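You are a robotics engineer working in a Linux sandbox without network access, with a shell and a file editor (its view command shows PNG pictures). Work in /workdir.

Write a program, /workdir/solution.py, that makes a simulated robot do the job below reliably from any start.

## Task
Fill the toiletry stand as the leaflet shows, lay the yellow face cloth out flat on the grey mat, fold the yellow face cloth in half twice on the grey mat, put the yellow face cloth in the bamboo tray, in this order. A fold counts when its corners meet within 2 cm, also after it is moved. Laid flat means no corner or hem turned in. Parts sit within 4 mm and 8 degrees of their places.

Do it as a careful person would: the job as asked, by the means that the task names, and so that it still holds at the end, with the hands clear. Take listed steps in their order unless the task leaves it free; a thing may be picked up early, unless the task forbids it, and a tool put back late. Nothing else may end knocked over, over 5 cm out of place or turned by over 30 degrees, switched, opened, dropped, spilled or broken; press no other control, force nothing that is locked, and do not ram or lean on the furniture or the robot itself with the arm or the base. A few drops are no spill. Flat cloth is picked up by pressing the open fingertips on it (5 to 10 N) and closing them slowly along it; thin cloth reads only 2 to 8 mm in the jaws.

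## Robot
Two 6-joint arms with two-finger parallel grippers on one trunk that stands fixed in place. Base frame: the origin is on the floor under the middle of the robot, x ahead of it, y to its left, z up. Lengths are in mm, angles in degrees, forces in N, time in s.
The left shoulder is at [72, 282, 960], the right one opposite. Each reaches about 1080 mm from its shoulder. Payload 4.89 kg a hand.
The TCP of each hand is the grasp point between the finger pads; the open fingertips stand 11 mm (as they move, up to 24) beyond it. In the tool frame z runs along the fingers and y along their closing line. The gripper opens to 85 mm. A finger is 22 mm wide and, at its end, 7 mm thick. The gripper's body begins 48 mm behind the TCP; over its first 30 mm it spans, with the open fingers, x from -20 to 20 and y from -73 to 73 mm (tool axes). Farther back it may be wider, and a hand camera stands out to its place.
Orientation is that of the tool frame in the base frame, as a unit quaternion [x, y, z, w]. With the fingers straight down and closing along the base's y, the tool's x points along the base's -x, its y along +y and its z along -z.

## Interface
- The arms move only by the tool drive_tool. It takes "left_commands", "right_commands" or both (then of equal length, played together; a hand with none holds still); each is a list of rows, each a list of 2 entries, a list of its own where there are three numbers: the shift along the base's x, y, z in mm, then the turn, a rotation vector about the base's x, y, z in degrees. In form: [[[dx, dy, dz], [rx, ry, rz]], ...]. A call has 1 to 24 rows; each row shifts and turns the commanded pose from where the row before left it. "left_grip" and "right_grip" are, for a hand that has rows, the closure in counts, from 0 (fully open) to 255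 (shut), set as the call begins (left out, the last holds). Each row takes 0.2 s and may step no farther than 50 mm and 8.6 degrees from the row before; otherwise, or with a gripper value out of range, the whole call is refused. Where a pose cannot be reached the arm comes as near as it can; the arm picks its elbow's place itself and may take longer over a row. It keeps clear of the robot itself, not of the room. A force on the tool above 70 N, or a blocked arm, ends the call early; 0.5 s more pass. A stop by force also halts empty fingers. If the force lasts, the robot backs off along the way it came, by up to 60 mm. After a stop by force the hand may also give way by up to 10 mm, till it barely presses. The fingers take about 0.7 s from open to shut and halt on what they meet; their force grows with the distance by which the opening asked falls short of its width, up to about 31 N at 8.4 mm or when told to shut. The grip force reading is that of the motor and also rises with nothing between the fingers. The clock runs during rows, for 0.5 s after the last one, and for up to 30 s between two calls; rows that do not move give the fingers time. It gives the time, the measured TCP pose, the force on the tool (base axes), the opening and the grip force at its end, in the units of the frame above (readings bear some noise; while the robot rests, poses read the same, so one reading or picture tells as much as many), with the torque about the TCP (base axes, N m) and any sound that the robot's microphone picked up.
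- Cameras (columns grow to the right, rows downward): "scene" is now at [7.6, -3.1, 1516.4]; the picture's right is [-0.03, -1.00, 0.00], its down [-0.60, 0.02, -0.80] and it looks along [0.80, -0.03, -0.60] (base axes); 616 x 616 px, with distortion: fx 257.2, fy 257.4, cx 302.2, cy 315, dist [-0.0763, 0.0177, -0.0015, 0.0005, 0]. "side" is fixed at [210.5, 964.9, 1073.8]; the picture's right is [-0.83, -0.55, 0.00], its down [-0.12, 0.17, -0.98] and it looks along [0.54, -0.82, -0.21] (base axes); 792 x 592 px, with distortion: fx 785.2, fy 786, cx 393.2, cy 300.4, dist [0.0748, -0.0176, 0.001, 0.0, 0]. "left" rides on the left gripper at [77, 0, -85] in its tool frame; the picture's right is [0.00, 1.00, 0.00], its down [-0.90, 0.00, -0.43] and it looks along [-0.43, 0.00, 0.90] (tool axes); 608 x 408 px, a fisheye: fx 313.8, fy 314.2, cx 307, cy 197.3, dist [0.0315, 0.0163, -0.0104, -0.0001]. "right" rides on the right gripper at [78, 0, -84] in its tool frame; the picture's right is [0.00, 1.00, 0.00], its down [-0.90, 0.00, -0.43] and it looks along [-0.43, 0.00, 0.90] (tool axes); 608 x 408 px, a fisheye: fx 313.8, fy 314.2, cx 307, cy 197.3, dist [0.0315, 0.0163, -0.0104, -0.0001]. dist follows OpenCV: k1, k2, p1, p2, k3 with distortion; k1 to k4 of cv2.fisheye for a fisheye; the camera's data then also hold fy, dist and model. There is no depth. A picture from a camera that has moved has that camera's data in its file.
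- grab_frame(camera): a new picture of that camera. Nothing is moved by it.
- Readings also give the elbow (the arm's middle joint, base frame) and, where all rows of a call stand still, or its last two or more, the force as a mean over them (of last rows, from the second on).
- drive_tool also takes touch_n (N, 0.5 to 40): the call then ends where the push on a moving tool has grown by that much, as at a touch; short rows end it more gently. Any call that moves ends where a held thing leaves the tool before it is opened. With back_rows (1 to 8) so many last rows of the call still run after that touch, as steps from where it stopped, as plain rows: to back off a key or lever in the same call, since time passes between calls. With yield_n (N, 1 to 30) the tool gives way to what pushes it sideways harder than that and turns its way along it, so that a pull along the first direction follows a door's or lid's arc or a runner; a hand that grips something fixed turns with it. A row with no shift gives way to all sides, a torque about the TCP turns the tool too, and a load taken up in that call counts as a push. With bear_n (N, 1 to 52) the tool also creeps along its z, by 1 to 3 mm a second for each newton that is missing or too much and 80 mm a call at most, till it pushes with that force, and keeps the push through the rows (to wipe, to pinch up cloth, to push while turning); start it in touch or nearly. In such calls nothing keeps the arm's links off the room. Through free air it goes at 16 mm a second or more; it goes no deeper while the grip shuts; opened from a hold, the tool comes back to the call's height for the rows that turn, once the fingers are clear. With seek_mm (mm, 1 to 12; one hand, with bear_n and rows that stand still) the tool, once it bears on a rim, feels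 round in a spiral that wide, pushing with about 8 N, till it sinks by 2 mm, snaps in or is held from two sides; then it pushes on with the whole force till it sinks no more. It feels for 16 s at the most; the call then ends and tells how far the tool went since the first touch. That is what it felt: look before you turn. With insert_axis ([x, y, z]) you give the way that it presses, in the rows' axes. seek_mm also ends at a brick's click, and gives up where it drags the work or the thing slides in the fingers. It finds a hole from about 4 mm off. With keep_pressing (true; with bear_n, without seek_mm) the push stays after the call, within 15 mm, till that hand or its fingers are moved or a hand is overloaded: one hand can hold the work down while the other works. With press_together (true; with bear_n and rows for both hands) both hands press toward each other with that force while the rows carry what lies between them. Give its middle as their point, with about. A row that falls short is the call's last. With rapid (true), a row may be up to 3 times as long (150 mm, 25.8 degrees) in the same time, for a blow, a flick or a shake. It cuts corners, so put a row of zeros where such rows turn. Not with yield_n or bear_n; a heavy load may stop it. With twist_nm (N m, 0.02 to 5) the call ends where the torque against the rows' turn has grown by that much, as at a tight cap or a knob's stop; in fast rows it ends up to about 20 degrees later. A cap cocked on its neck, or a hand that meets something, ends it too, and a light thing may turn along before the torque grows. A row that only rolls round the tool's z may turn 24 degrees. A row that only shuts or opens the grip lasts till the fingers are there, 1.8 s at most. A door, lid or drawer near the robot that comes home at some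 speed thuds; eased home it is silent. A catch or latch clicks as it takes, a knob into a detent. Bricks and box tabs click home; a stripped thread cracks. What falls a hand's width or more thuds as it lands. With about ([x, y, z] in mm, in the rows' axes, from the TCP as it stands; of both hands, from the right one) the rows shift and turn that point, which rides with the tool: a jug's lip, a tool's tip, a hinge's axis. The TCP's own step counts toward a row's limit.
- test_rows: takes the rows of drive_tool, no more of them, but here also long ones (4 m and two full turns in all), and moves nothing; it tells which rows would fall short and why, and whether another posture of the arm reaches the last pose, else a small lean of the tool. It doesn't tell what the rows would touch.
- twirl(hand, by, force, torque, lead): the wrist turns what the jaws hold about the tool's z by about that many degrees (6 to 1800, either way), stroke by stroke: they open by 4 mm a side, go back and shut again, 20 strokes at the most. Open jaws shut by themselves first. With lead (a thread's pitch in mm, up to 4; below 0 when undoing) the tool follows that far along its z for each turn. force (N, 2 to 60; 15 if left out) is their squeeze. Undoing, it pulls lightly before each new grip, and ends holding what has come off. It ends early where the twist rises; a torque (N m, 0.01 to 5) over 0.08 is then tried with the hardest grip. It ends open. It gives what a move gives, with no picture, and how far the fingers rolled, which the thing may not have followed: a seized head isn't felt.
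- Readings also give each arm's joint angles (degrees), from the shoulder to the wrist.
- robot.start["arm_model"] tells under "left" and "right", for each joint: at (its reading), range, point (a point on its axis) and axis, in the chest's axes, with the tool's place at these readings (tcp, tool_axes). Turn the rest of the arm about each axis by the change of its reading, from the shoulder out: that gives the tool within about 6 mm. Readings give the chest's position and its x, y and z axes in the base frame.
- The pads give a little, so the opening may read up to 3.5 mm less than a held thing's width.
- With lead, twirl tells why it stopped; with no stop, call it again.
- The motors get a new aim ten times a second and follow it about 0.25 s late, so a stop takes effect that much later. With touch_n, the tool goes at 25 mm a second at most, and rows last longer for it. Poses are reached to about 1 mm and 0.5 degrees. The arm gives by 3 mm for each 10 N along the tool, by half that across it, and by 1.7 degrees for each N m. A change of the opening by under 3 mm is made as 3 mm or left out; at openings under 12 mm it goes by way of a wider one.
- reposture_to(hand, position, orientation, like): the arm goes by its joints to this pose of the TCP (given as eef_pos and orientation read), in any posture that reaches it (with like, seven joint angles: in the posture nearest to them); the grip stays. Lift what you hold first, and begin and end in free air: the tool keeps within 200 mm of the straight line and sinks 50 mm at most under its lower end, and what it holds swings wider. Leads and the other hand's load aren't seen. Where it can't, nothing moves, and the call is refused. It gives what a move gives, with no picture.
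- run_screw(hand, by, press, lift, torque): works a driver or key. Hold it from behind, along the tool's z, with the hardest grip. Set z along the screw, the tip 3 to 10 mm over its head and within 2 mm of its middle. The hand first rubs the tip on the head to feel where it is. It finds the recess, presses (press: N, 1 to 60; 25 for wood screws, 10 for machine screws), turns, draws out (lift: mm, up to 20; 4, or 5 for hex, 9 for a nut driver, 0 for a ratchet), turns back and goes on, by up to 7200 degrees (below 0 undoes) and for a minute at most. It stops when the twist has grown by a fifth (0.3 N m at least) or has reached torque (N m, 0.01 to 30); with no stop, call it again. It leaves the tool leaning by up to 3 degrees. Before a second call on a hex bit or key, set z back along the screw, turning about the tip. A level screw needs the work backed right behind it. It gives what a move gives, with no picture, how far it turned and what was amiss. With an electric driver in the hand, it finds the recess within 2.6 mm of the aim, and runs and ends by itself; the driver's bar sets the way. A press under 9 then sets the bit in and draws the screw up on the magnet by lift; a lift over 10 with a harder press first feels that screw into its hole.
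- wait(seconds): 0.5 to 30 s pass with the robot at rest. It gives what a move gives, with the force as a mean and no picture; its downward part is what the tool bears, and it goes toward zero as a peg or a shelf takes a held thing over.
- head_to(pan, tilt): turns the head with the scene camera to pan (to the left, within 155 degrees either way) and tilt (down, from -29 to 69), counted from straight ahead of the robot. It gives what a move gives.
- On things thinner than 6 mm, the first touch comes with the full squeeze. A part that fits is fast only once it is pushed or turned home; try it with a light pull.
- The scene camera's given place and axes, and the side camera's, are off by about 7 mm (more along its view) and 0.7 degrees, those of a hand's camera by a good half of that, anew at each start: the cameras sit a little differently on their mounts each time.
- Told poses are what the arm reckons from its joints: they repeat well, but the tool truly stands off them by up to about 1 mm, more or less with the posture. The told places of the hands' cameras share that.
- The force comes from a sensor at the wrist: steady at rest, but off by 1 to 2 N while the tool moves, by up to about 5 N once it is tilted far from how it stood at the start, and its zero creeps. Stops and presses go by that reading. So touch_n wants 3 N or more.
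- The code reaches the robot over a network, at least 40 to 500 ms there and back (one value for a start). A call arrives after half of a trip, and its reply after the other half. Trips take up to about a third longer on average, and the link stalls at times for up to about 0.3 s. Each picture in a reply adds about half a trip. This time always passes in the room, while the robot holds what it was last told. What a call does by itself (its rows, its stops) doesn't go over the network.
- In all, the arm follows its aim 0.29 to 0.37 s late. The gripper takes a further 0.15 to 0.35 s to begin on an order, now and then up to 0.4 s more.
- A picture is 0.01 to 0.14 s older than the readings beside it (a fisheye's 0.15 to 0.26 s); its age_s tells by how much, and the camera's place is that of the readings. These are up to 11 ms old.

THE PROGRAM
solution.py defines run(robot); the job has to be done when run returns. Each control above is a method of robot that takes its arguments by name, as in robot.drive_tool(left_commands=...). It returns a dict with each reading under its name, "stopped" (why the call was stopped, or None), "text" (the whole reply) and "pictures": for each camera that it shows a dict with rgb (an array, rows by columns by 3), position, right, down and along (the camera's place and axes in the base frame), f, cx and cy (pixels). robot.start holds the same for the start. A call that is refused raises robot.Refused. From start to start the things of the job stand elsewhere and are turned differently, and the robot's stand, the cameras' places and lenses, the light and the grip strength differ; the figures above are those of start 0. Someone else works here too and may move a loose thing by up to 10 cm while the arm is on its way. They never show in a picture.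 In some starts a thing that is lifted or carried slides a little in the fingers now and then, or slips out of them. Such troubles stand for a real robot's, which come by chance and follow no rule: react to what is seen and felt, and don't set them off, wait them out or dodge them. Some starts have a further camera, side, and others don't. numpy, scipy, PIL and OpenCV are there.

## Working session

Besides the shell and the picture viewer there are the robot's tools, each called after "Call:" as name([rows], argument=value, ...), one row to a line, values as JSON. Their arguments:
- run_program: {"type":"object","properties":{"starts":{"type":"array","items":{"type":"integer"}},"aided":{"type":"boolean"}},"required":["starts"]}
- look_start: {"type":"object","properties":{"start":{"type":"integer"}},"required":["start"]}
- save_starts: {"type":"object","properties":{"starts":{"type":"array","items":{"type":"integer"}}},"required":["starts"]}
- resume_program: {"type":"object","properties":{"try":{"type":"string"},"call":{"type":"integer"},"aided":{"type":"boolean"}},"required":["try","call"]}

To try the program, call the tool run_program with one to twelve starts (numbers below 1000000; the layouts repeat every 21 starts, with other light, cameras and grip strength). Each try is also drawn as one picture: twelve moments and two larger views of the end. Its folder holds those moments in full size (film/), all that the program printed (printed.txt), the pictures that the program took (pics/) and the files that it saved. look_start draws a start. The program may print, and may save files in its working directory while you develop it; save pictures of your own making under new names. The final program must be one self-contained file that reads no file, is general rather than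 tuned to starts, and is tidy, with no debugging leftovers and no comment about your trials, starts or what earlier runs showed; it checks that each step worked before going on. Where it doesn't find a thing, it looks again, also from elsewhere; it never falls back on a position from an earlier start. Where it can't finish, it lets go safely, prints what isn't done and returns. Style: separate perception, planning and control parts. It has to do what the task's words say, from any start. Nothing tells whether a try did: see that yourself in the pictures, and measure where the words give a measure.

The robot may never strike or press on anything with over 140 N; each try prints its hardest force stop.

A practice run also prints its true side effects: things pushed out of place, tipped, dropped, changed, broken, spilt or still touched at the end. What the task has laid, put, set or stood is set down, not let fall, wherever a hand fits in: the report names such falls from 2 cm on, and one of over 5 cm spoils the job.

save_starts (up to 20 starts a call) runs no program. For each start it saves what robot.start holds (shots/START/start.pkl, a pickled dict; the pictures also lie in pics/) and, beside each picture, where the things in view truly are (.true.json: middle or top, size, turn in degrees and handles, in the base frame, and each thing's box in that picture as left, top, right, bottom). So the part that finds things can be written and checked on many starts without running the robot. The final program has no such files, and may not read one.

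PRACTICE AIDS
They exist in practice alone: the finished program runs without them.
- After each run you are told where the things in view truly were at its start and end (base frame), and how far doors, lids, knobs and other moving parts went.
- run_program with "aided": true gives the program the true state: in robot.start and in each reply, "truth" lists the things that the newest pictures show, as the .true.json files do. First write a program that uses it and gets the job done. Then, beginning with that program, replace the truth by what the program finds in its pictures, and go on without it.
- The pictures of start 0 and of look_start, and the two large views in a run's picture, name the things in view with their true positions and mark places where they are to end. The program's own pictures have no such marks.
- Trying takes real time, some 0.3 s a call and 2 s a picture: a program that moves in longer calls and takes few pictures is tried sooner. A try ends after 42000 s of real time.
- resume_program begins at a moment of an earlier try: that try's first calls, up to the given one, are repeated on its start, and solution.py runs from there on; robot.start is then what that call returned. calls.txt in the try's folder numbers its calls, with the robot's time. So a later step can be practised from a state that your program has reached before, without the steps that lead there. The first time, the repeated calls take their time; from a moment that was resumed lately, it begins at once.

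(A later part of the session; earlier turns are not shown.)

Call:
run_program(starts=[42,43,44,45,46,47], aided=true)

```text
start 42: the program ran to its end; ended at 489 s after 266 calls; force stops 0; side effects: none; picture: runs/049_start42/film.png
truly, at the start (base frame, mm): toiletry stand middle [830.0, 246.0, 751.0], turned -95.0 degrees; footed soap dish middle [700.0, 412.0, 756.0], turned -83.0 degrees; shampoo bottle middle [920.0, 478.0, 782.0], turned 65.0 degrees; shower gel bottle middle [847.0, 354.0, 782.0], turned -103.0 degrees; lotion bottle middle [626.0, 459.0, 782.0], turned -79.0 degrees; tooth mug middle [962.0, 366.0, 777.0], turned 63.0 degrees; round guest soap middle [826.0, 516.0, 750.0], turned 36.0 degrees; yellow face cloth middle [991.0, -355.0, 758.0], its own corners [[1059.0, -271.0, 743.0], [1026.0, -414.0, 743.0], [986.0, -458.0, 743.0], [886.0, -264.0, 748.0]], 35% lying open; grey mat top [785.0, 0.0, 743.0], turned -90.0 degrees; bamboo tray top [736.0, -317.0, 746.0], turned -89.0 degrees; bamboo tray middle [736.0, -317.0, 753.0], turned -89.0 degrees
truly, at the end (base frame, mm): toiletry stand middle [830.0, 246.0, 751.0], turned -95.0 degrees; footed soap dish middle [716.0, 257.0, 762.0], turned -93.0 degrees; shampoo bottle middle [781.0, 251.0, 788.0], turned 52.0 degrees; shower gel bottle middle [835.0, 245.0, 788.0], turned -87.0 degrees; lotion bottle middle [889.0, 241.0, 788.0], turned 122.0 degrees; tooth mug middle [951.0, 235.0, 783.0], turned 93.0 degrees; round guest soap middle [716.0, 257.0, 782.0], turned 14.0 degrees; yellow face cloth middle [991.0, -355.0, 758.0], its own corners [[1059.0, -271.0, 743.0], [1026.0, -414.0, 743.0], [986.0, -458.0, 743.0], [886.0, -264.0, 748.0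]], 35% lying open; grey mat top [785.0, 0.0, 743.0], turned -90.0 degrees; bamboo tray top [736.0, -317.0, 746.0], turned -89.0 degrees

start 43: the program ran to its end; ended at 354 s after 192 calls; force stops 0; side effects: none; picture: runs/049_start43/film.png
truly, at the start (base frame, mm): toiletry stand middle [757.0, 157.0, 751.0], turned -87.0 degrees; footed soap dish middle [707.0, 274.0, 756.0], turned 126.0 degrees; shampoo bottle middle [1044.0, 295.0, 782.0], turned 138.0 degrees; shower gel bottle middle [699.0, 401.0, 782.0], turned 0.0 degrees; lotion bottle middle [876.0, 294.0, 782.0], turned -134.0 degrees; tooth mug middle [790.0, 422.0, 777.0], turned -33.0 degrees; round guest soap middle [614.0, 294.0, 750.0], turned 41.0 degrees; yellow face cloth middle [980.0, -471.0, 758.0], its own corners [[1070.0, -406.0, 743.0], [1003.0, -538.0, 743.0], [949.0, -569.0, 743.0], [898.0, -352.0, 747.0]], 36% lying open; grey mat top [785.0, -100.0, 743.0], turned -90.0 degrees; bamboo tray top [731.0, -418.0, 746.0], turned -83.0 degrees; bamboo tray middle [731.0, -418.0, 753.0], turned -83.0 degrees
truly, at the end (base frame, mm): toiletry stand middle [757.0, 157.0, 751.0], turned -87.0 degrees; footed soap dish middle [749.0, -92.0, 759.0], turned 41.0 degrees; shampoo bottle middle [708.0, 153.0, 788.0], turned 123.0 degrees; shower gel bottle middle [761.0, 156.0, 788.0], turned 48.0 degrees; lotion bottle middle [816.0, 158.0, 788.0], turned -145.0 degrees; tooth mug middle [878.0, 162.0, 783.0], turned -112.0 degrees; round guest soap middle [614.0, 294.0, 750.0], turned 41.0 degrees; yellow face cloth middle [980.0, -471.0, 758.0], its own corners [[1070.0, -406.0, 743.0], [1003.0, -538.0, 743.0], [949.0, -569.0, 743.0], [898.0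, -352.0, 747.0]], 36% lying open; grey mat top [785.0, -100.0, 743.0], turned -90.0 degrees; bamboo tray top [731.0, -418.0, 746.0], turned -83.0 degrees; bamboo tray middle [731.0, -418.0, 753.0], turned -83.0 degrees
CRASH

start 44: the program ran to its end; ended at 505 s after 253 calls; force stops 0; side effects: none; picture: runs/049_start44/film.png
truly, at the start (base frame, mm): toiletry stand middle [785.0, 250.0, 751.0], turned -90.0 degrees; footed soap dish middle [639.0, 354.0, 756.0], turned -101.0 degrees; shampoo bottle middle [830.0, 325.0, 782.0], turned -151.0 degrees; shower gel bottle middle [943.0, 424.0, 782.0], turned 72.0 degrees; lotion bottle middle [854.0, 404.0, 782.0], turned -142.0 degrees; tooth mug middle [939.0, 342.0, 777.0], turned 2.0 degrees; round guest soap middle [683.0, 554.0, 750.0], turned 155.0 degrees; yellow face cloth middle [991.0, -328.0, 760.0], its own corners [[1052.0, -236.0, 743.0], [1046.0, -376.0, 743.0], [1014.0, -432.0, 743.0], [871.0, -253.0, 748.0]], 36% lying open; grey mat top [785.0, 0.0, 743.0], turned -90.0 degrees; bamboo tray top [709.0, -327.0, 746.0], turned -90.0 degrees; bamboo tray middle [709.0, -327.0, 753.0], turned -90.0 degrees
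truly, at the end (base frame, mm): toiletry stand middle [785.0, 250.0, 751.0], turned -90.0 degrees; footed soap dish middle [670.0, 250.0, 762.0], turned -49.0 degrees; shampoo bottle middle [735.0, 251.0, 788.0], turned -93.0 degrees; shower gel bottle middle [790.0, 250.0, 788.0], turned 99.0 degrees; lotion bottle middle [843.0, 250.0, 788.0], turned -124.0 degrees; tooth mug middle [906.0, 251.0, 783.0], turned 29.0 degrees; round guest soap middle [670.0, 249.0, 782.0], turned 126.0 degrees; yellow face cloth middle [991.0, -328.0, 760.0], its own corners [[1052.0, -236.0, 743.0], [1046.0, -376.0, 743.0], [1014.0, -432.0, 743.0], [871.0, -253.0, 748.0]], 36% lying open; grey mat top [785.0, 0.0, 743.0], turned -90.0 degrees; bamboo tray top [709.0, -327.0, 746.0], turned -90.0 degrees; bamboo tray middle [709.0, -327.0, 753.0], turned -90.0 degrees

start 45: the program ran to its end; ended at 378 s after 215 calls; force stops 0; side effects: none; picture: runs/049_start45/film.png
truly, at the start (base frame, mm): toiletry stand middle [830.0, 259.0, 751.0], turned -92.0 degrees; footed soap dish middle [657.0, 424.0, 756.0], turned 131.0 degrees; shampoo bottle middle [660.0, 340.0, 782.0], turned -54.0 degrees; shower gel bottle middle [830.0, 439.0, 782.0], turned 71.0 degrees; lotion bottle middle [958.0, 441.0, 782.0], turned 173.0 degrees; tooth mug middle [756.0, 391.0, 777.0], turned -58.0 degrees; round guest soap middle [765.0, 519.0, 750.0], turned -3.0 degrees; yellow face cloth middle [961.0, -360.0, 758.0], its own corners [[1036.0, -285.0, 743.0], [993.0, -421.0, 745.0], [951.0, -463.0, 743.0], [859.0, -261.0, 748.0]], 36% lying open; grey mat top [785.0, 0.0, 743.0], turned -90.0 degrees; bamboo tray top [733.0, -318.0, 746.0], turned -84.0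 degrees; bamboo tray middle [733.0, -318.0, 753.0], turned -84.0 degrees
truly, at the end (base frame, mm): toiletry stand middle [830.0, 257.0, 751.0], turned -93.0 degrees; footed soap dish middle [715.0, 262.0, 762.0], turned 118.0 degrees; shampoo bottle middle [781.0, 260.0, 788.0], turned -44.0 degrees; shower gel bottle middle [835.0, 256.0, 788.0], turned 53.0 degrees; lotion bottle middle [890.0, 255.0, 788.0], turned 150.0 degrees; tooth mug middle [952.0, 251.0, 783.0], turned 13.0 degrees; round guest soap middle [716.0, 263.0, 782.0], turned -26.0 degrees; yellow face cloth middle [961.0, -360.0, 758.0], its own corners [[1036.0, -285.0, 743.0], [993.0, -421.0, 745.0], [951.0, -463.0, 743.0], [859.0, -261.0, 748.0]], 36% lying open; grey mat top [785.0, 0.0, 743.0], turned -90.0 degrees; bamboo tray top [733.0, -318.0, 746.0], turned -84.0 degrees

start 46: the program ran to its end; ended at 581 s after 270 calls; force stops 0; side effects: none; picture: runs/049_start46/film.png
truly, at the start (base frame, mm): toiletry stand middle [808.0, 251.0, 751.0], turned -95.0 degrees; footed soap dish middle [869.0, 351.0, 756.0], turned 171.0 degrees; shampoo bottle middle [688.0, 528.0, 782.0], turned 43.0 degrees; shower gel bottle middle [725.0, 375.0, 782.0], turned -121.0 degrees; lotion bottle middle [899.0, 435.0, 782.0], turned -98.0 degrees; tooth mug middle [822.0, 510.0, 777.0], turned -132.0 degrees; round guest soap middle [655.0, 433.0, 750.0], turned -22.0 degrees; yellow face cloth middle [1021.0, -300.0, 757.0], its own corners [[1083.0, -207.0, 743.0], [1063.0, -355.0, 743.0], [1021.0, -406.0, 743.0], [907.0, -212.0, 748.0]], 37% lying open; grey mat top [785.0, 0.0, 743.0], turned -90.0 degrees; bamboo tray top [720.0, -321.0, 746.0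], turned -81.0 degrees; bamboo tray middle [720.0, -321.0, 753.0], turned -81.0 degrees
truly, at the end (base frame, mm): toiletry stand middle [809.0, 251.0, 751.0], turned -95.0 degrees; footed soap dish middle [695.0, 262.0, 762.0], turned 157.0 degrees; shampoo bottle middle [759.0, 256.0, 788.0], turned 53.0 degrees; shower gel bottle middle [814.0, 251.0, 788.0], turned -127.0 degrees; lotion bottle middle [868.0, 246.0, 788.0], turned -108.0 degrees; tooth mug middle [929.0, 240.0, 783.0], turned 179.0 degrees; round guest soap middle [694.0, 262.0, 782.0], turned -45.0 degrees; yellow face cloth middle [1021.0, -300.0, 757.0], its own corners [[1083.0, -207.0, 743.0], [1063.0, -355.0, 743.0], [1021.0, -406.0, 743.0], [907.0, -212.0, 748.0]], 37% lying open; grey mat top [785.0, 0.0, 743.0], turned -90.0 degrees; bamboo tray top [720.0, -321.0, 746.0], turned -81.0 degrees; bamboo tray middle [720.0, -321.0, 753.0], turned -81.0 degrees

start 47: the program ran to its end; ended at 317 s after 189 calls; force stops 0; side effects: none; picture: runs/049_start47/film.png
truly, at the start (base frame, mm): toiletry stand middle [798.0, 211.0, 751.0], turned -89.0 degrees; footed soap dish middle [642.0, 312.0, 756.0], turned -130.0 degrees; shampoo bottle middle [808.0, 333.0, 782.0], turned 121.0 degrees; shower gel bottle middle [888.0, 358.0, 782.0], turned -159.0 degrees; lotion bottle middle [759.0, 449.0, 782.0], turned -153.0 degrees; tooth mug middle [738.0, 301.0, 777.0], turned -23.0 degrees; round guest soap middle [690.0, 407.0, 750.0], turned -71.0 degrees; yellow face cloth middle [1001.0, -354.0, 757.0], its own corners [[1084.0, -278.0, 743.0], [1029.0, -418.0, 743.0], [979.0, -457.0, 743.0], [920.0, -240.0, 747.0]], 36% lying open; grey mat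 top [785.0, -50.0, 743.0], turned -90.0 degrees; bamboo tray top [724.0, -410.0, 746.0], turned -85.0 degrees; bamboo tray middle [724.0, -410.0, 753.0], turned -85.0 degrees
truly, at the end (base frame, mm): toiletry stand middle [798.0, 211.0, 751.0], turned -89.0 degrees; footed soap dish middle [684.0, 209.0, 762.0], turned -138.0 degrees; shampoo bottle middle [749.0, 211.0, 788.0], turned 79.0 degrees; shower gel bottle middle [803.0, 210.0, 788.0], turned -171.0 degrees; lotion bottle middle [857.0, 211.0, 788.0], turned -170.0 degrees; tooth mug middle [919.0, 212.0, 783.0], turned -71.0 degrees; round guest soap middle [684.0, 209.0, 782.0], turned -90.0 degrees; yellow face cloth middle [1001.0, -354.0, 757.0], its own corners [[1084.0, -278.0, 743.0], [1029.0, -418.0, 743.0], [979.0, -457.0, 743.0], [920.0, -240.0, 747.0]], 36% lying open; grey mat top [785.0, -50.0, 743.0], turned -90.0 degrees; bamboo tray top [724.0, -410.0, 746.0], turned -85.0 degrees; bamboo tray middle [724.0, -410.0, 753.0], turned -85.0 degrees
```

```bash
cd /workdir/dev; wc -l src/*; cat lg.sh; cat res.py; ls ../runs | tail -20
```

```text
  212 src/10_base.py
  105 src/15_things.py
  273 src/20_view.py
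  231 src/22_parts.py
  115 src/24_cloth.py
   23 src/26_judge.py
  141 src/30_plan_parts.py
  236 src/32_plan_cloth.py
   94 src/40_control.py
   55 src/50_job.py
  194 src/52_stand.py
  243 src/54_cloth.py
   29 src/60_run.py
 1951 total
#!/bin/bash
# lg.sh run start from to : compact log
grep -vE '^      C' ../runs/0$1_start$2/log.txt | sed -n "/^\[$3\]/,/^\[$4\]/p" | sed 's/(right hand)//;s/(left hand)//;s/ l\[ *-\?0 *-\?0\]//g;s/\.[0-9]\+//g;s/  */ /g' | cut -c1-${5:-170}
"""res.py run : short result of each try"""
import sys,glob,re,ast,numpy as np,collections
for d in sorted(glob.glob('/workdir/runs/%03d_*'%int(sys.argv[1]))):
    try: L=open(d+'/log.txt').read().splitlines()
    except: print(d,'no log'); continue
    t=[l for l in L if ' t=' in l][-1].split(' t=')[1].split()[0]
    C=[l for l in L if l.startswith('      C')]
    c=np.array(ast.literal_eval(C[-1][8:C[-1].rindex(']')+1])); D=c[:,None]-c[None]; b=c[c[:,2].argmin()]
    n=lambda k:sum(k in l for l in L)
    print(d[18:],'t',t,'takes',n('look left take'),'pairs',n('> plan_stretching')//2,'unf',n('> plan_unfurling'),'f1',n('> plan_first_fold'),'f2',n('> plan_second_fold'),'slides',n('look right pick_folded'),'carry',n('> plan_carry'),'xy %.0f 3d %.0f'%(np.linalg.norm(D[...,:2],axis=2).max(),np.linalg.norm(D,axis=2).max()),(c[np.argsort(c[:,2])][1:]-b).tolist(),[l[:110] for l in L if re.match('Stopped|Done|.*Error',l)])
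042_start3
043_start3
044_start3
045_start3
046_start3
047_start3
048_start21
048_start22
048_start23
048_start25
048_start35
048_start36
048_start38
048_start41
049_start42
049_start43
049_start44
049_start45
049_start46
049_start47
```

```bash
cd /workdir; cat runs/049_start43/printed.txt | tail -40; echo; tail -c 5000 runs/049_start43/log.txt
```

```text
CRASH

left take
   > find_again Body(soap dish, [711.  271.3 739.3], [0. 0. 1.], 0.00)
[165] take t=302 L[711.  271.6 777.4] y-13 l[0 0] F[0 0 1] w85.3 g0 touch_n=8
[166] take t=304 L[711.  271.6 777.6] y-13 l[0 0] F[0 0 0] w56.2 g41
[167] carry t=306 L[711.  271.8 891.7] y-13 l[0 0] F[ 0  0 -1] w56.2 g41
      T footed soap dish [709.0, 272.0, 871.0] tilt 0
[168] carry t=308 L[663.6 187.1 892.9] y-21 l[-4  7] F[ 0  0 -1] w56.2 g40
      T footed soap dish [661.0, 190.0, 872.0] tilt 8
[169] carry t=310 L[643.  150.9 891.5] y-25 l[-5  7] F[0 0 0] w68.4 g0
      T footed soap dish [637.0, 228.0, 765.0] tilt 70
DROPPED soap dish
[170] let_go t=312 L[643.  150.8 891.5] y-25 l[-5  7] F[0 0 0] w72.4 g0
[171] let_go t=313 L[643.  150.7 931.4] y-25 l[-5  7] F[0 0 0] w72.4 g0
[172] search t=316 L[ 675.7  229.9 1102.4] y-0 l[0 0] F[0 0 0] w85.3 g0
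[173] look left search
   > fit_stand (Rect([757.6 156. ], 2.48, [318.  72.], 761.29), 1.00)
   > fit_stand (Rect([757.6 156. ], 2.48, [318.  72.], 761.29), 1.00)
   > find_seated Body(mug, [878.7 161.2 745.3], [0. 0. 1.], 16.00)
   > find_seated Body(lotion bottle, [817.4 157.8 745.3], [0. 0. 1.], 16.00)
   > find_seated Body(shower gel bottle, [762.  155.7 745.3], [0. 0. 1.], 16.00)
   > find_seated Body(shampoo bottle, [709.  153.1 745.3], [0. 0. 1.], 16.00)
   > fit_stand (Rect([757.5 155.9], 182.47, [318.  72.], 761.29), 0.75)
   > fit_stand (Rect([757.5 155.9], 182.48, [318.  72.], 761.29), 0.76)
   > find_seated None
   > find_seated None
   > find_seated None
   > find_seated None
   > find_stand Rect([757.6 156. ], 2.48, [318.  72.], 761.29)
[174] search t=319 L[ 785.1  299.5 1102.2] y0 l[0 0] F[0 0 0] w85.3 g0
[175] look left search
[176] search t=322 L[665.6 338.9 992.9] y0 l[0 0] F[0 0 0] w85.3 g0
[177] look left search
[178] inspect t=326 L[635.9 230.2 891.7] y-63 l[0 0] F[0 0 0] w85.3 g0
[179] look left inspect
   > plan_righting (Pose([640.2 227.9 771.5] y-34 l[-30.   5.]), 80, Pose([730.7 -59.1 774.1] y-35 l[ 4. -3.]))
[180] stand_up t=329 L[640.  228.3 831.6] y-35 l[-30   5] F[0 0 0] w80.3 g0
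[181] stand_up t=333 L[639.8 228.3 771.6] y-34 l[-30   5] F[0 0 0] w80.3 g0 touch_n=6
[182] stand_up t=335 L[639.9 228.2 771.8] y-34 l[-30   5] F[0 0 0] w58.7 g41
      T footed soap dish [635.0, 225.0, 765.0] tilt 67
[183] stand_up t=339 L[730.9 -58.5 809.3] y-35 l[ 4 -2] F[ 0  0 -1] w58.7 g41
      T footed soap dish [730.0, -62.0, 801.0] tilt 82
[184] stand_up t=342 L[731.3 -58.8 778.4] y-35 l[ 4 -3] F[0 0 0] w58.7 g40 touch_n=4 STOP row 13 (left hand): touch
      T footed soap dish [731.0, -63.0, 771.0] tilt 82
[185] let_go t=343 L[731.4 -58.8 778.4] y-35 l[ 4 -3] F[0 0 0] w72.4 g0
      T footed soap dish [749.0, -92.0, 759.0] tilt 0
[186] let_go t=345 L[730.5 -58.5 909.5] y-35 l[ 4 -3] F[0 0 0] w72.4 g0
[187] inspect t=348 L[735.7 -61.4 892.2] y-36 l[0 0] F[0 0 1] w85.3 g0
[188] look left inspect
[189] search t=351 L[ 675.8  230.6 1102.1] y-0 l[0 0] F[0 0 0] w85.3 g0
[190] look left search
   > fit_stand (Rect([757.6 156. ], 2.53, [318.  72.], 761.29), 1.00)
   > fit_stand (Rect([757.6 156. ], 2.53, [318.  72.], 761.29), 1.00)
   > find_seated Body(mug, [878.4 161.3 745.3], [0. 0. 1.], 16.00)
   > find_seated Body(lotion bottle, [817.3 158.  745.3], [0. 0. 1.], 16.00)
   > find_seated Body(shower gel bottle, [762.1 155.8 745.3], [0. 0. 1.], 16.00)
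   > find_seated Body(shampoo bottle, [709.  153.1 745.3], [0. 0. 1.], 16.00)
   > fit_stand (Rect([757.5 156. ], 182.51, [318.  72.], 761.29), 0.76)
   > fit_stand (Rect([757.5 156. ], 182.51, [318.  72.], 761.29), 0.76)
   > find_seated None
   > find_seated None
   > find_seated None
   > find_seated None
   > find_stand Rect([757.6 156. ], 2.53, [318.  72.], 761.29)
[191] search t=354 L[ 785.6  299.4 1102.3] y-0 l[0 0] F[0 0 0] w85.3 g0
[192] look left search
Traceback (most recent call last):
  File "/workdir/dev/spy.py", line 73, in wrapped
    try: run(s)
         ~~~^^^
  File "solution.py", line 1966, in run
    StandJob(Workplace(Arms(robot))).run(); print('Done')
    ~~~~~~~~~~~~~~~~~~~~~~~~~~~~~~~~~~~~^^
  File "solution.py", line 1505, in run
    if not any(self.transfer(part) for _ in range(self.ATTEMPTS)):
           ~~~^^^^^^^^^^^^^^^^^^^^^^^^^^^^^^^^^^^^^^^^^^^^^^^^^^^
  File "solution.py", line 1505, in <genexpr>
    if not any(self.transfer(part) for _ in range(self.ATTEMPTS)):
               ~~~~~~~~~~~~~^^^^^^
  File "solution.py", line 1569, in transfer
    body = self.inspect(part)
  File "solution.py", line 1543, in inspect
    view = self.view_from(self.plan(standing(part, place, self.place.table_z)).grasp.up(115))
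                          ~~~~~~~~~^^^^^^^^^^^^^^^^^^^^^^^^^^^^^^^^^^^^^^^^^^^
  File "solution.py", line 1536, in plan
    return plan_transfer(self.HAND, body, seated(body.part, self.stand), self.others(body.part), self.stand)
  File "solution.py", line 1049, in plan_transfer
    raise Trouble(f"the {body.part.name} is out of reach")
<run_path>.Trouble: the soap dish is out of reach
END
```

```bash
cd /workdir/dev/src; cat 10_base.py 15_things.py
```

```text
"""Fill the toiletry stand, then spread the face cloth, fold it twice and put it in the tray.

Lengths are in mm, angles in degrees and forces in N, all in the robot's base frame.
The parts of this file: geometry, what is known of the things, perception, planning, control, the job.
"""
from dataclasses import dataclass, replace
from functools import cached_property
from itertools import chain, combinations, product

import cv2
import numpy as np
from scipy.ndimage import gaussian_filter1d, map_coordinates, minimum_filter1d
from scipy.optimize import least_squares
from scipy.spatial.transform import Rotation


class Trouble(Exception):
    """The job cannot go on."""


# ======================================================================================================
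# Geometry
# ======================================================================================================

HANDS = ("left", "right")
SIDE = {"left": 1, "right": -1}
OTHER = {"left": "right", "right": "left"}
FINGERS_DOWN = Rotation.from_quat([0, 1, 0, 0])
UP = np.array([0.0, 0.0, 1.0])
SQUARE_NORMALS = np.array([[1, 0], [0, 1], [-1, 0], [0, -1]])
norm = np.linalg.norm


def unit(vector):
    vector = np.asarray(vector, float)
    return vector / np.maximum(norm(vector, axis=-1, keepdims=True), 1e-9)


def heading(angle):
    angle = np.radians(angle)
    return np.stack([np.cos(angle), np.sin(angle)], -1)


def bearing(vector):
    return float(np.degrees(np.arctan2(vector[1], vector[0])))


def wrap(angle, period=360.0):
    return (angle + period / 2) % period - period / 2


def cross(a, b):
    return a[..., 0] * b[..., 1] - a[..., 1] * b[..., 0]


def left_of(vector):
    return np.stack([-vector[..., 1], vector[..., 0]], -1)


def at_height(xy, z):
    """Points of the plan, lifted to a height."""
    xy = np.asarray(xy, float)[..., :2]
    return np.concatenate([xy, np.broadcast_to(z, xy.shape[:-1])[..., None]], -1)


def line_through(points):
    middle = points.mean(0)
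    return middle, np.linalg.svd(points - middle, full_matrices=False)[2][0]


def crossing(line, other):
    (point, direction), (other_point, other_direction) = line, other
    return point + direction * cross(other_point - point, other_direction) / cross(direction, other_direction)


def tilting(lean):
    return Rotation.from_rotvec([lean[1], -lean[0], 0], degrees=True)


class Pose:
    """A hand's TCP. From fingers down and closing along y, it turns by yaw and then leans:
    the lean is a vector in the plan that says where the fingers point and by how many degrees."""

    def __init__(self, pos, yaw=0.0, lean=(0.0, 0.0)):
        self.pos, self.yaw, self.lean = np.array(pos, float), float(yaw), np.array(lean, float)

    @classmethod
    def from_reading(cls, pos, quaternion, yaw_near):
        rotation = Rotation.from_quat(quaternion)
        along = rotation.as_matrix()[:, 2]
        lean = unit(along[:2]) * np.degrees(np.arccos(np.clip(-along[2], -1, 1)))
        yaw = (tilting(lean).inv() * rotation * FINGERS_DOWN.inv()).as_rotvec(degrees=True)[2]
        return cls(pos, yaw_near + wrap(yaw - yaw_near), lean)

    @cached_property
    def rotation(self):
        return tilting(self.lean) * Rotation.from_euler("z", self.yaw, degrees=True) * FINGERS_DOWN

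    @cached_property
    def axes(self):
        return self.rotation.as_matrix()

    def to_base(self, points):
        return self.pos + np.asarray(points, float) @ self.axes.T

    def to_tool(self, points):
        return (np.asarray(points, float) - self.pos) @ self.axes

    def moved(self, shift):
        return Pose(self.pos + shift, self.yaw, self.lean)

    def up(self, rise):
        return self.moved([0, 0, rise])

    def at(self, pos):
        return Pose(pos, self.yaw, self.lean)

    def turned(self, turn):
        return Pose.from_reading(self.pos, (turn * self.rotation).as_quat(), self.yaw)

    def toward(self, other, share):
        return Pose(self.pos + share * (other.pos - self.pos), self.yaw + share * (other.yaw - self.yaw),
                    self.lean + share * (other.lean - self.lean))


@dataclass(frozen=True)
class Rect:
    """A level rectangle: its middle, the bearing of its length, its length and width, its height."""
    centre: np.ndarray
    yaw: float
    size: np.ndarray
    z: float

    @property
    def axes(self):
        return heading(np.array([self.yaw, self.yaw + 90]))

    def to_base(self, local):
        return self.centre + np.asarray(local, float) @ self.axes

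    def to_local(self, points):
        return (np.asarray(points, float)[..., :2] - self.centre) @ self.axes.T

    def outside_by(self, points):
        """How far points lie beyond the nearest side; negative inside."""
        return (np.abs(self.to_local(points)) - self.size / 2).max(-1)

    @property
    def corners(self):
        return self.to_base(np.array([[1, 1], [-1, 1], [-1, -1], [1, -1]]) * self.size / 2)

    def rim(self, count, share=0.9):
        """Points along the four sides, and the outward normals there."""
        run = np.linspace(-share, share, count)[:, None]
        normals = np.repeat(SQUARE_NORMALS, count, axis=0)
        points = (normals + np.tile(run, (4, 1)) * left_of(normals)) * self.size / 2
        return self.to_base(points), normals @ self.axes


def enclosing_rect(points, z, yaw_near=0.0):
    """The smallest rectangle round the points, with its first axis within 45 degrees of yaw_near."""
    centre, size, yaw = cv2.minAreaRect(np.asarray(points, np.float32))
    if abs(wrap(yaw - yaw_near, 180)) > 45:
        size = size[::-1]
    return Rect(np.array(centre), yaw_near + wrap(yaw - yaw_near, 90), np.array(size), z)


# ------------------------------------------------------------------------------------------------------
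# The arms and hands
# ------------------------------------------------------------------------------------------------------

ARM_BASE = {hand: np.array([60.0, 420.0 * SIDE[hand], 960.0]) for hand in HANDS}
TOOL_LENGTH, WRIST_OFFSET, WRIST_LINK, LONGEST_SPAN = 242.0, 134.0, 100.0, 810.0
FULL_OPENING = 85.0
YAW_RANGE = 155.0


def wrist_span(hand, pose):
    """The distance from shoulder to wrist that a pose needs."""
    along = pose.axes[:, 2]
    wrist = pose.pos - TOOL_LENGTH * along - ARM_BASE[hand]
    offset = np.degrees(np.arcsin(min(1.0, WRIST_OFFSET / norm(wrist[:2]))))
    outward = heading(bearing(wrist) + SIDE[hand] * offset)
    wrist = wrist - WRIST_LINK * unit(np.cross(along, at_height(left_of(outward), 0)))
    return float(np.hypot(wrist[:2] @ outward, wrist[2]))


def outward_from(hand, point):
    return unit(np.asarray(point)[:2] - ARM_BASE[hand][:2])


def yaw_is_possible(hand, point, yaw):
    return abs(yaw - bearing(outward_from(hand, point))) <= YAW_RANGE


def within_reach(hand, pose):
    """The pose, leaning away from the robot by as much more as the arm needs to get there."""
    if wrist_span(hand, pose) <= LONGEST_SPAN:
        return pose
    outward, low, high = outward_from(hand, pose.pos), 0.0, 50.0
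    for _ in range(9):
        middle = (low + high) / 2
        if wrist_span(hand, Pose(pose.pos, pose.yaw, pose.lean + middle * outward)) <= LONGEST_SPAN:
            high = middle
        else:
            low = middle
    return Pose(pose.pos, pose.yaw, pose.lean + high * outward)


def tip_length(opening):
    """How far the fingertips stand beyond the TCP."""
    return float(np.interp(opening, [0, 30, 50, 70, FULL_OPENING], [24, 23.5, 21, 16.5, 11]))


# ======================================================================================================
# What is known of the things
# ======================================================================================================

USUAL_TABLE_HEIGHT = 740.0   # where the survey begins; it measures the true height
MAT_THICKNESS = 3.0
STAND_SIZE, STAND_HEIGHT, HOLE_DEPTH = np.array([318.0, 72.0]), 22.0, 16.0
TRAY_SIZE, TRAY_HEIGHT, TRAY_FLOOR, TRAY_WALL = np.array([195.0, 195.0]), 26.0, 6.0, 7.0
CLOTH_SIDE, CLOTH_THICKNESS = 283.0, 5.0

# Log red/green, log blue/green and log lightness, each counted from the table's.
COLOURS = {"table": (0.0, 0.0, -0.1), "mat": (-0.08, 0.16, -0.6), "walnut": (0.38, -0.33, -1.15),
           "bamboo": (0.16, -0.33, -0.3), "blue": (-0.35, 0.42, -1.0), "orange": (0.45, -0.65, -0.55),
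           "purple": (0.24, 0.62, -0.65), "green": (-0.46, -0.40, -0.7), "white": (-0.04, 0.12, -0.15),
           "pink": (0.25, 0.17, -0.2)}
COLOUR_WEIGHTS = np.array([1, 1, 0.2])
CLOTH_YELLOWNESS = 0.48


@dataclass(frozen=True)
class Part:
    """A round part of the toiletry set."""
    name: str
    colour: str
    profile: tuple     # (height, radius) pairs of the coloured body
    hole: float        # its place along the stand, from the middle toward the mug's end
    seat: float        # how high its foot is above the table when it is in its place
    sinks: float       # how deep it then sits in its hole
    tip_height: float  # how high above its foot the fingertips take it
    cap: tuple = ()    # (height, radius) pairs of a white cap

    @property
    def radius(self):
        return max(radius for _, radius in self.profile)

    @property
    def height(self):
        return max(height for height, _ in self.profile + self.cap)


SEAT = STAND_HEIGHT - HOLE_DEPTH
BOTTLE, CAP = ((0, 14), (3, 15), (59, 15), (63.3, 13.5), (69.7, 9.5)), ((69.7, 9.5), (84.5, 9.4))
MUG = Part("mug", "blue", ((0, 25), (6, 25.3), (75.3, 25.3)), 121.5, SEAT, HOLE_DEPTH, 22)
LOTION = Part("lotion bottle", "orange", BOTTLE, 59.5, SEAT, HOLE_DEPTH, 22, CAP)
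SHOWER_GEL = Part("shower gel bottle", "purple", BOTTLE, 5.5, SEAT, HOLE_DEPTH, 22, CAP)
SHAMPOO = Part("shampoo bottle", "green", BOTTLE, -48.5, SEAT, HOLE_DEPTH, 22, CAP)
DISH = Part("soap dish", "white", ((0, 21), (20, 21.5), (20, 29), (33, 29)), -114.5, SEAT, HOLE_DEPTH, 19)
SOAP = Part("soap", "pink", ((0, 22), (17, 22.5), (21, 19.5)), DISH.hole, SEAT + 25.5, 7.5, 7)
LEAFLET_ORDER = (MUG, LOTION, SHOWER_GEL, SHAMPOO, DISH, SOAP)
STAND_PARTS = LEAFLET_ORDER[:-1]


@dataclass(frozen=True)
class Body:
    """A part somewhere in the room: the middle of its foot, the way its axis points, and how much of
    its height is hidden in a hole."""
    part: Part
    foot: np.ndarray
    axis: np.ndarray
    hidden: float = 0.0

    @property
    def solids(self):
        """Points on the coloured body and, if there is one, on the cap."""
        across = unit(np.cross(self.axis, [0.6, 0.8, 0.1]))
        ring = heading(np.arange(0, 360, 12)) @ [across, np.cross(self.axis, across)]
        return [np.concatenate([self.foot + max(height, self.hidden) * self.axis + radius * ring
                                for height, radius in profile])
                for profile in (self.part.profile, self.part.cap) if profile]

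    @property
    def middle(self):
        return self.foot + self.axis * self.part.height / 2

    @property
    def top(self):
        return max(solid[:, 2].max() for solid in self.solids)

    @property
    def tilt(self):
        return float(np.degrees(np.arccos(np.clip(self.axis[2], -1, 1))))

    def moved(self, shift):
        return replace(self, foot=self.foot + shift)

    def carried(self, old, new):
        """Where it is after the hand that holds it went from one pose to another."""
        return Body(self.part, new.to_base(old.to_tool(self.foot)), new.axes @ old.axes.T @ self.axis)

    def distance_to(self, points):
        along = (points - self.middle) @ self.axis
        across = norm(points - self.middle - along[:, None] * self.axis, axis=1)
        return np.hypot(np.maximum(across - self.part.radius, 0), np.maximum(np.abs(along) - self.part.height / 2, 0))


def standing(part, xy, z):
    return Body(part, at_height(xy, z), UP)


def seated(part, stand):
    """The part in its place in the stand."""
    foot = at_height(stand.to_base([part.hole, 0]), stand.z - STAND_HEIGHT + part.seat)
    return Body(part, foot, UP, max(0.0, STAND_HEIGHT - part.seat))
```

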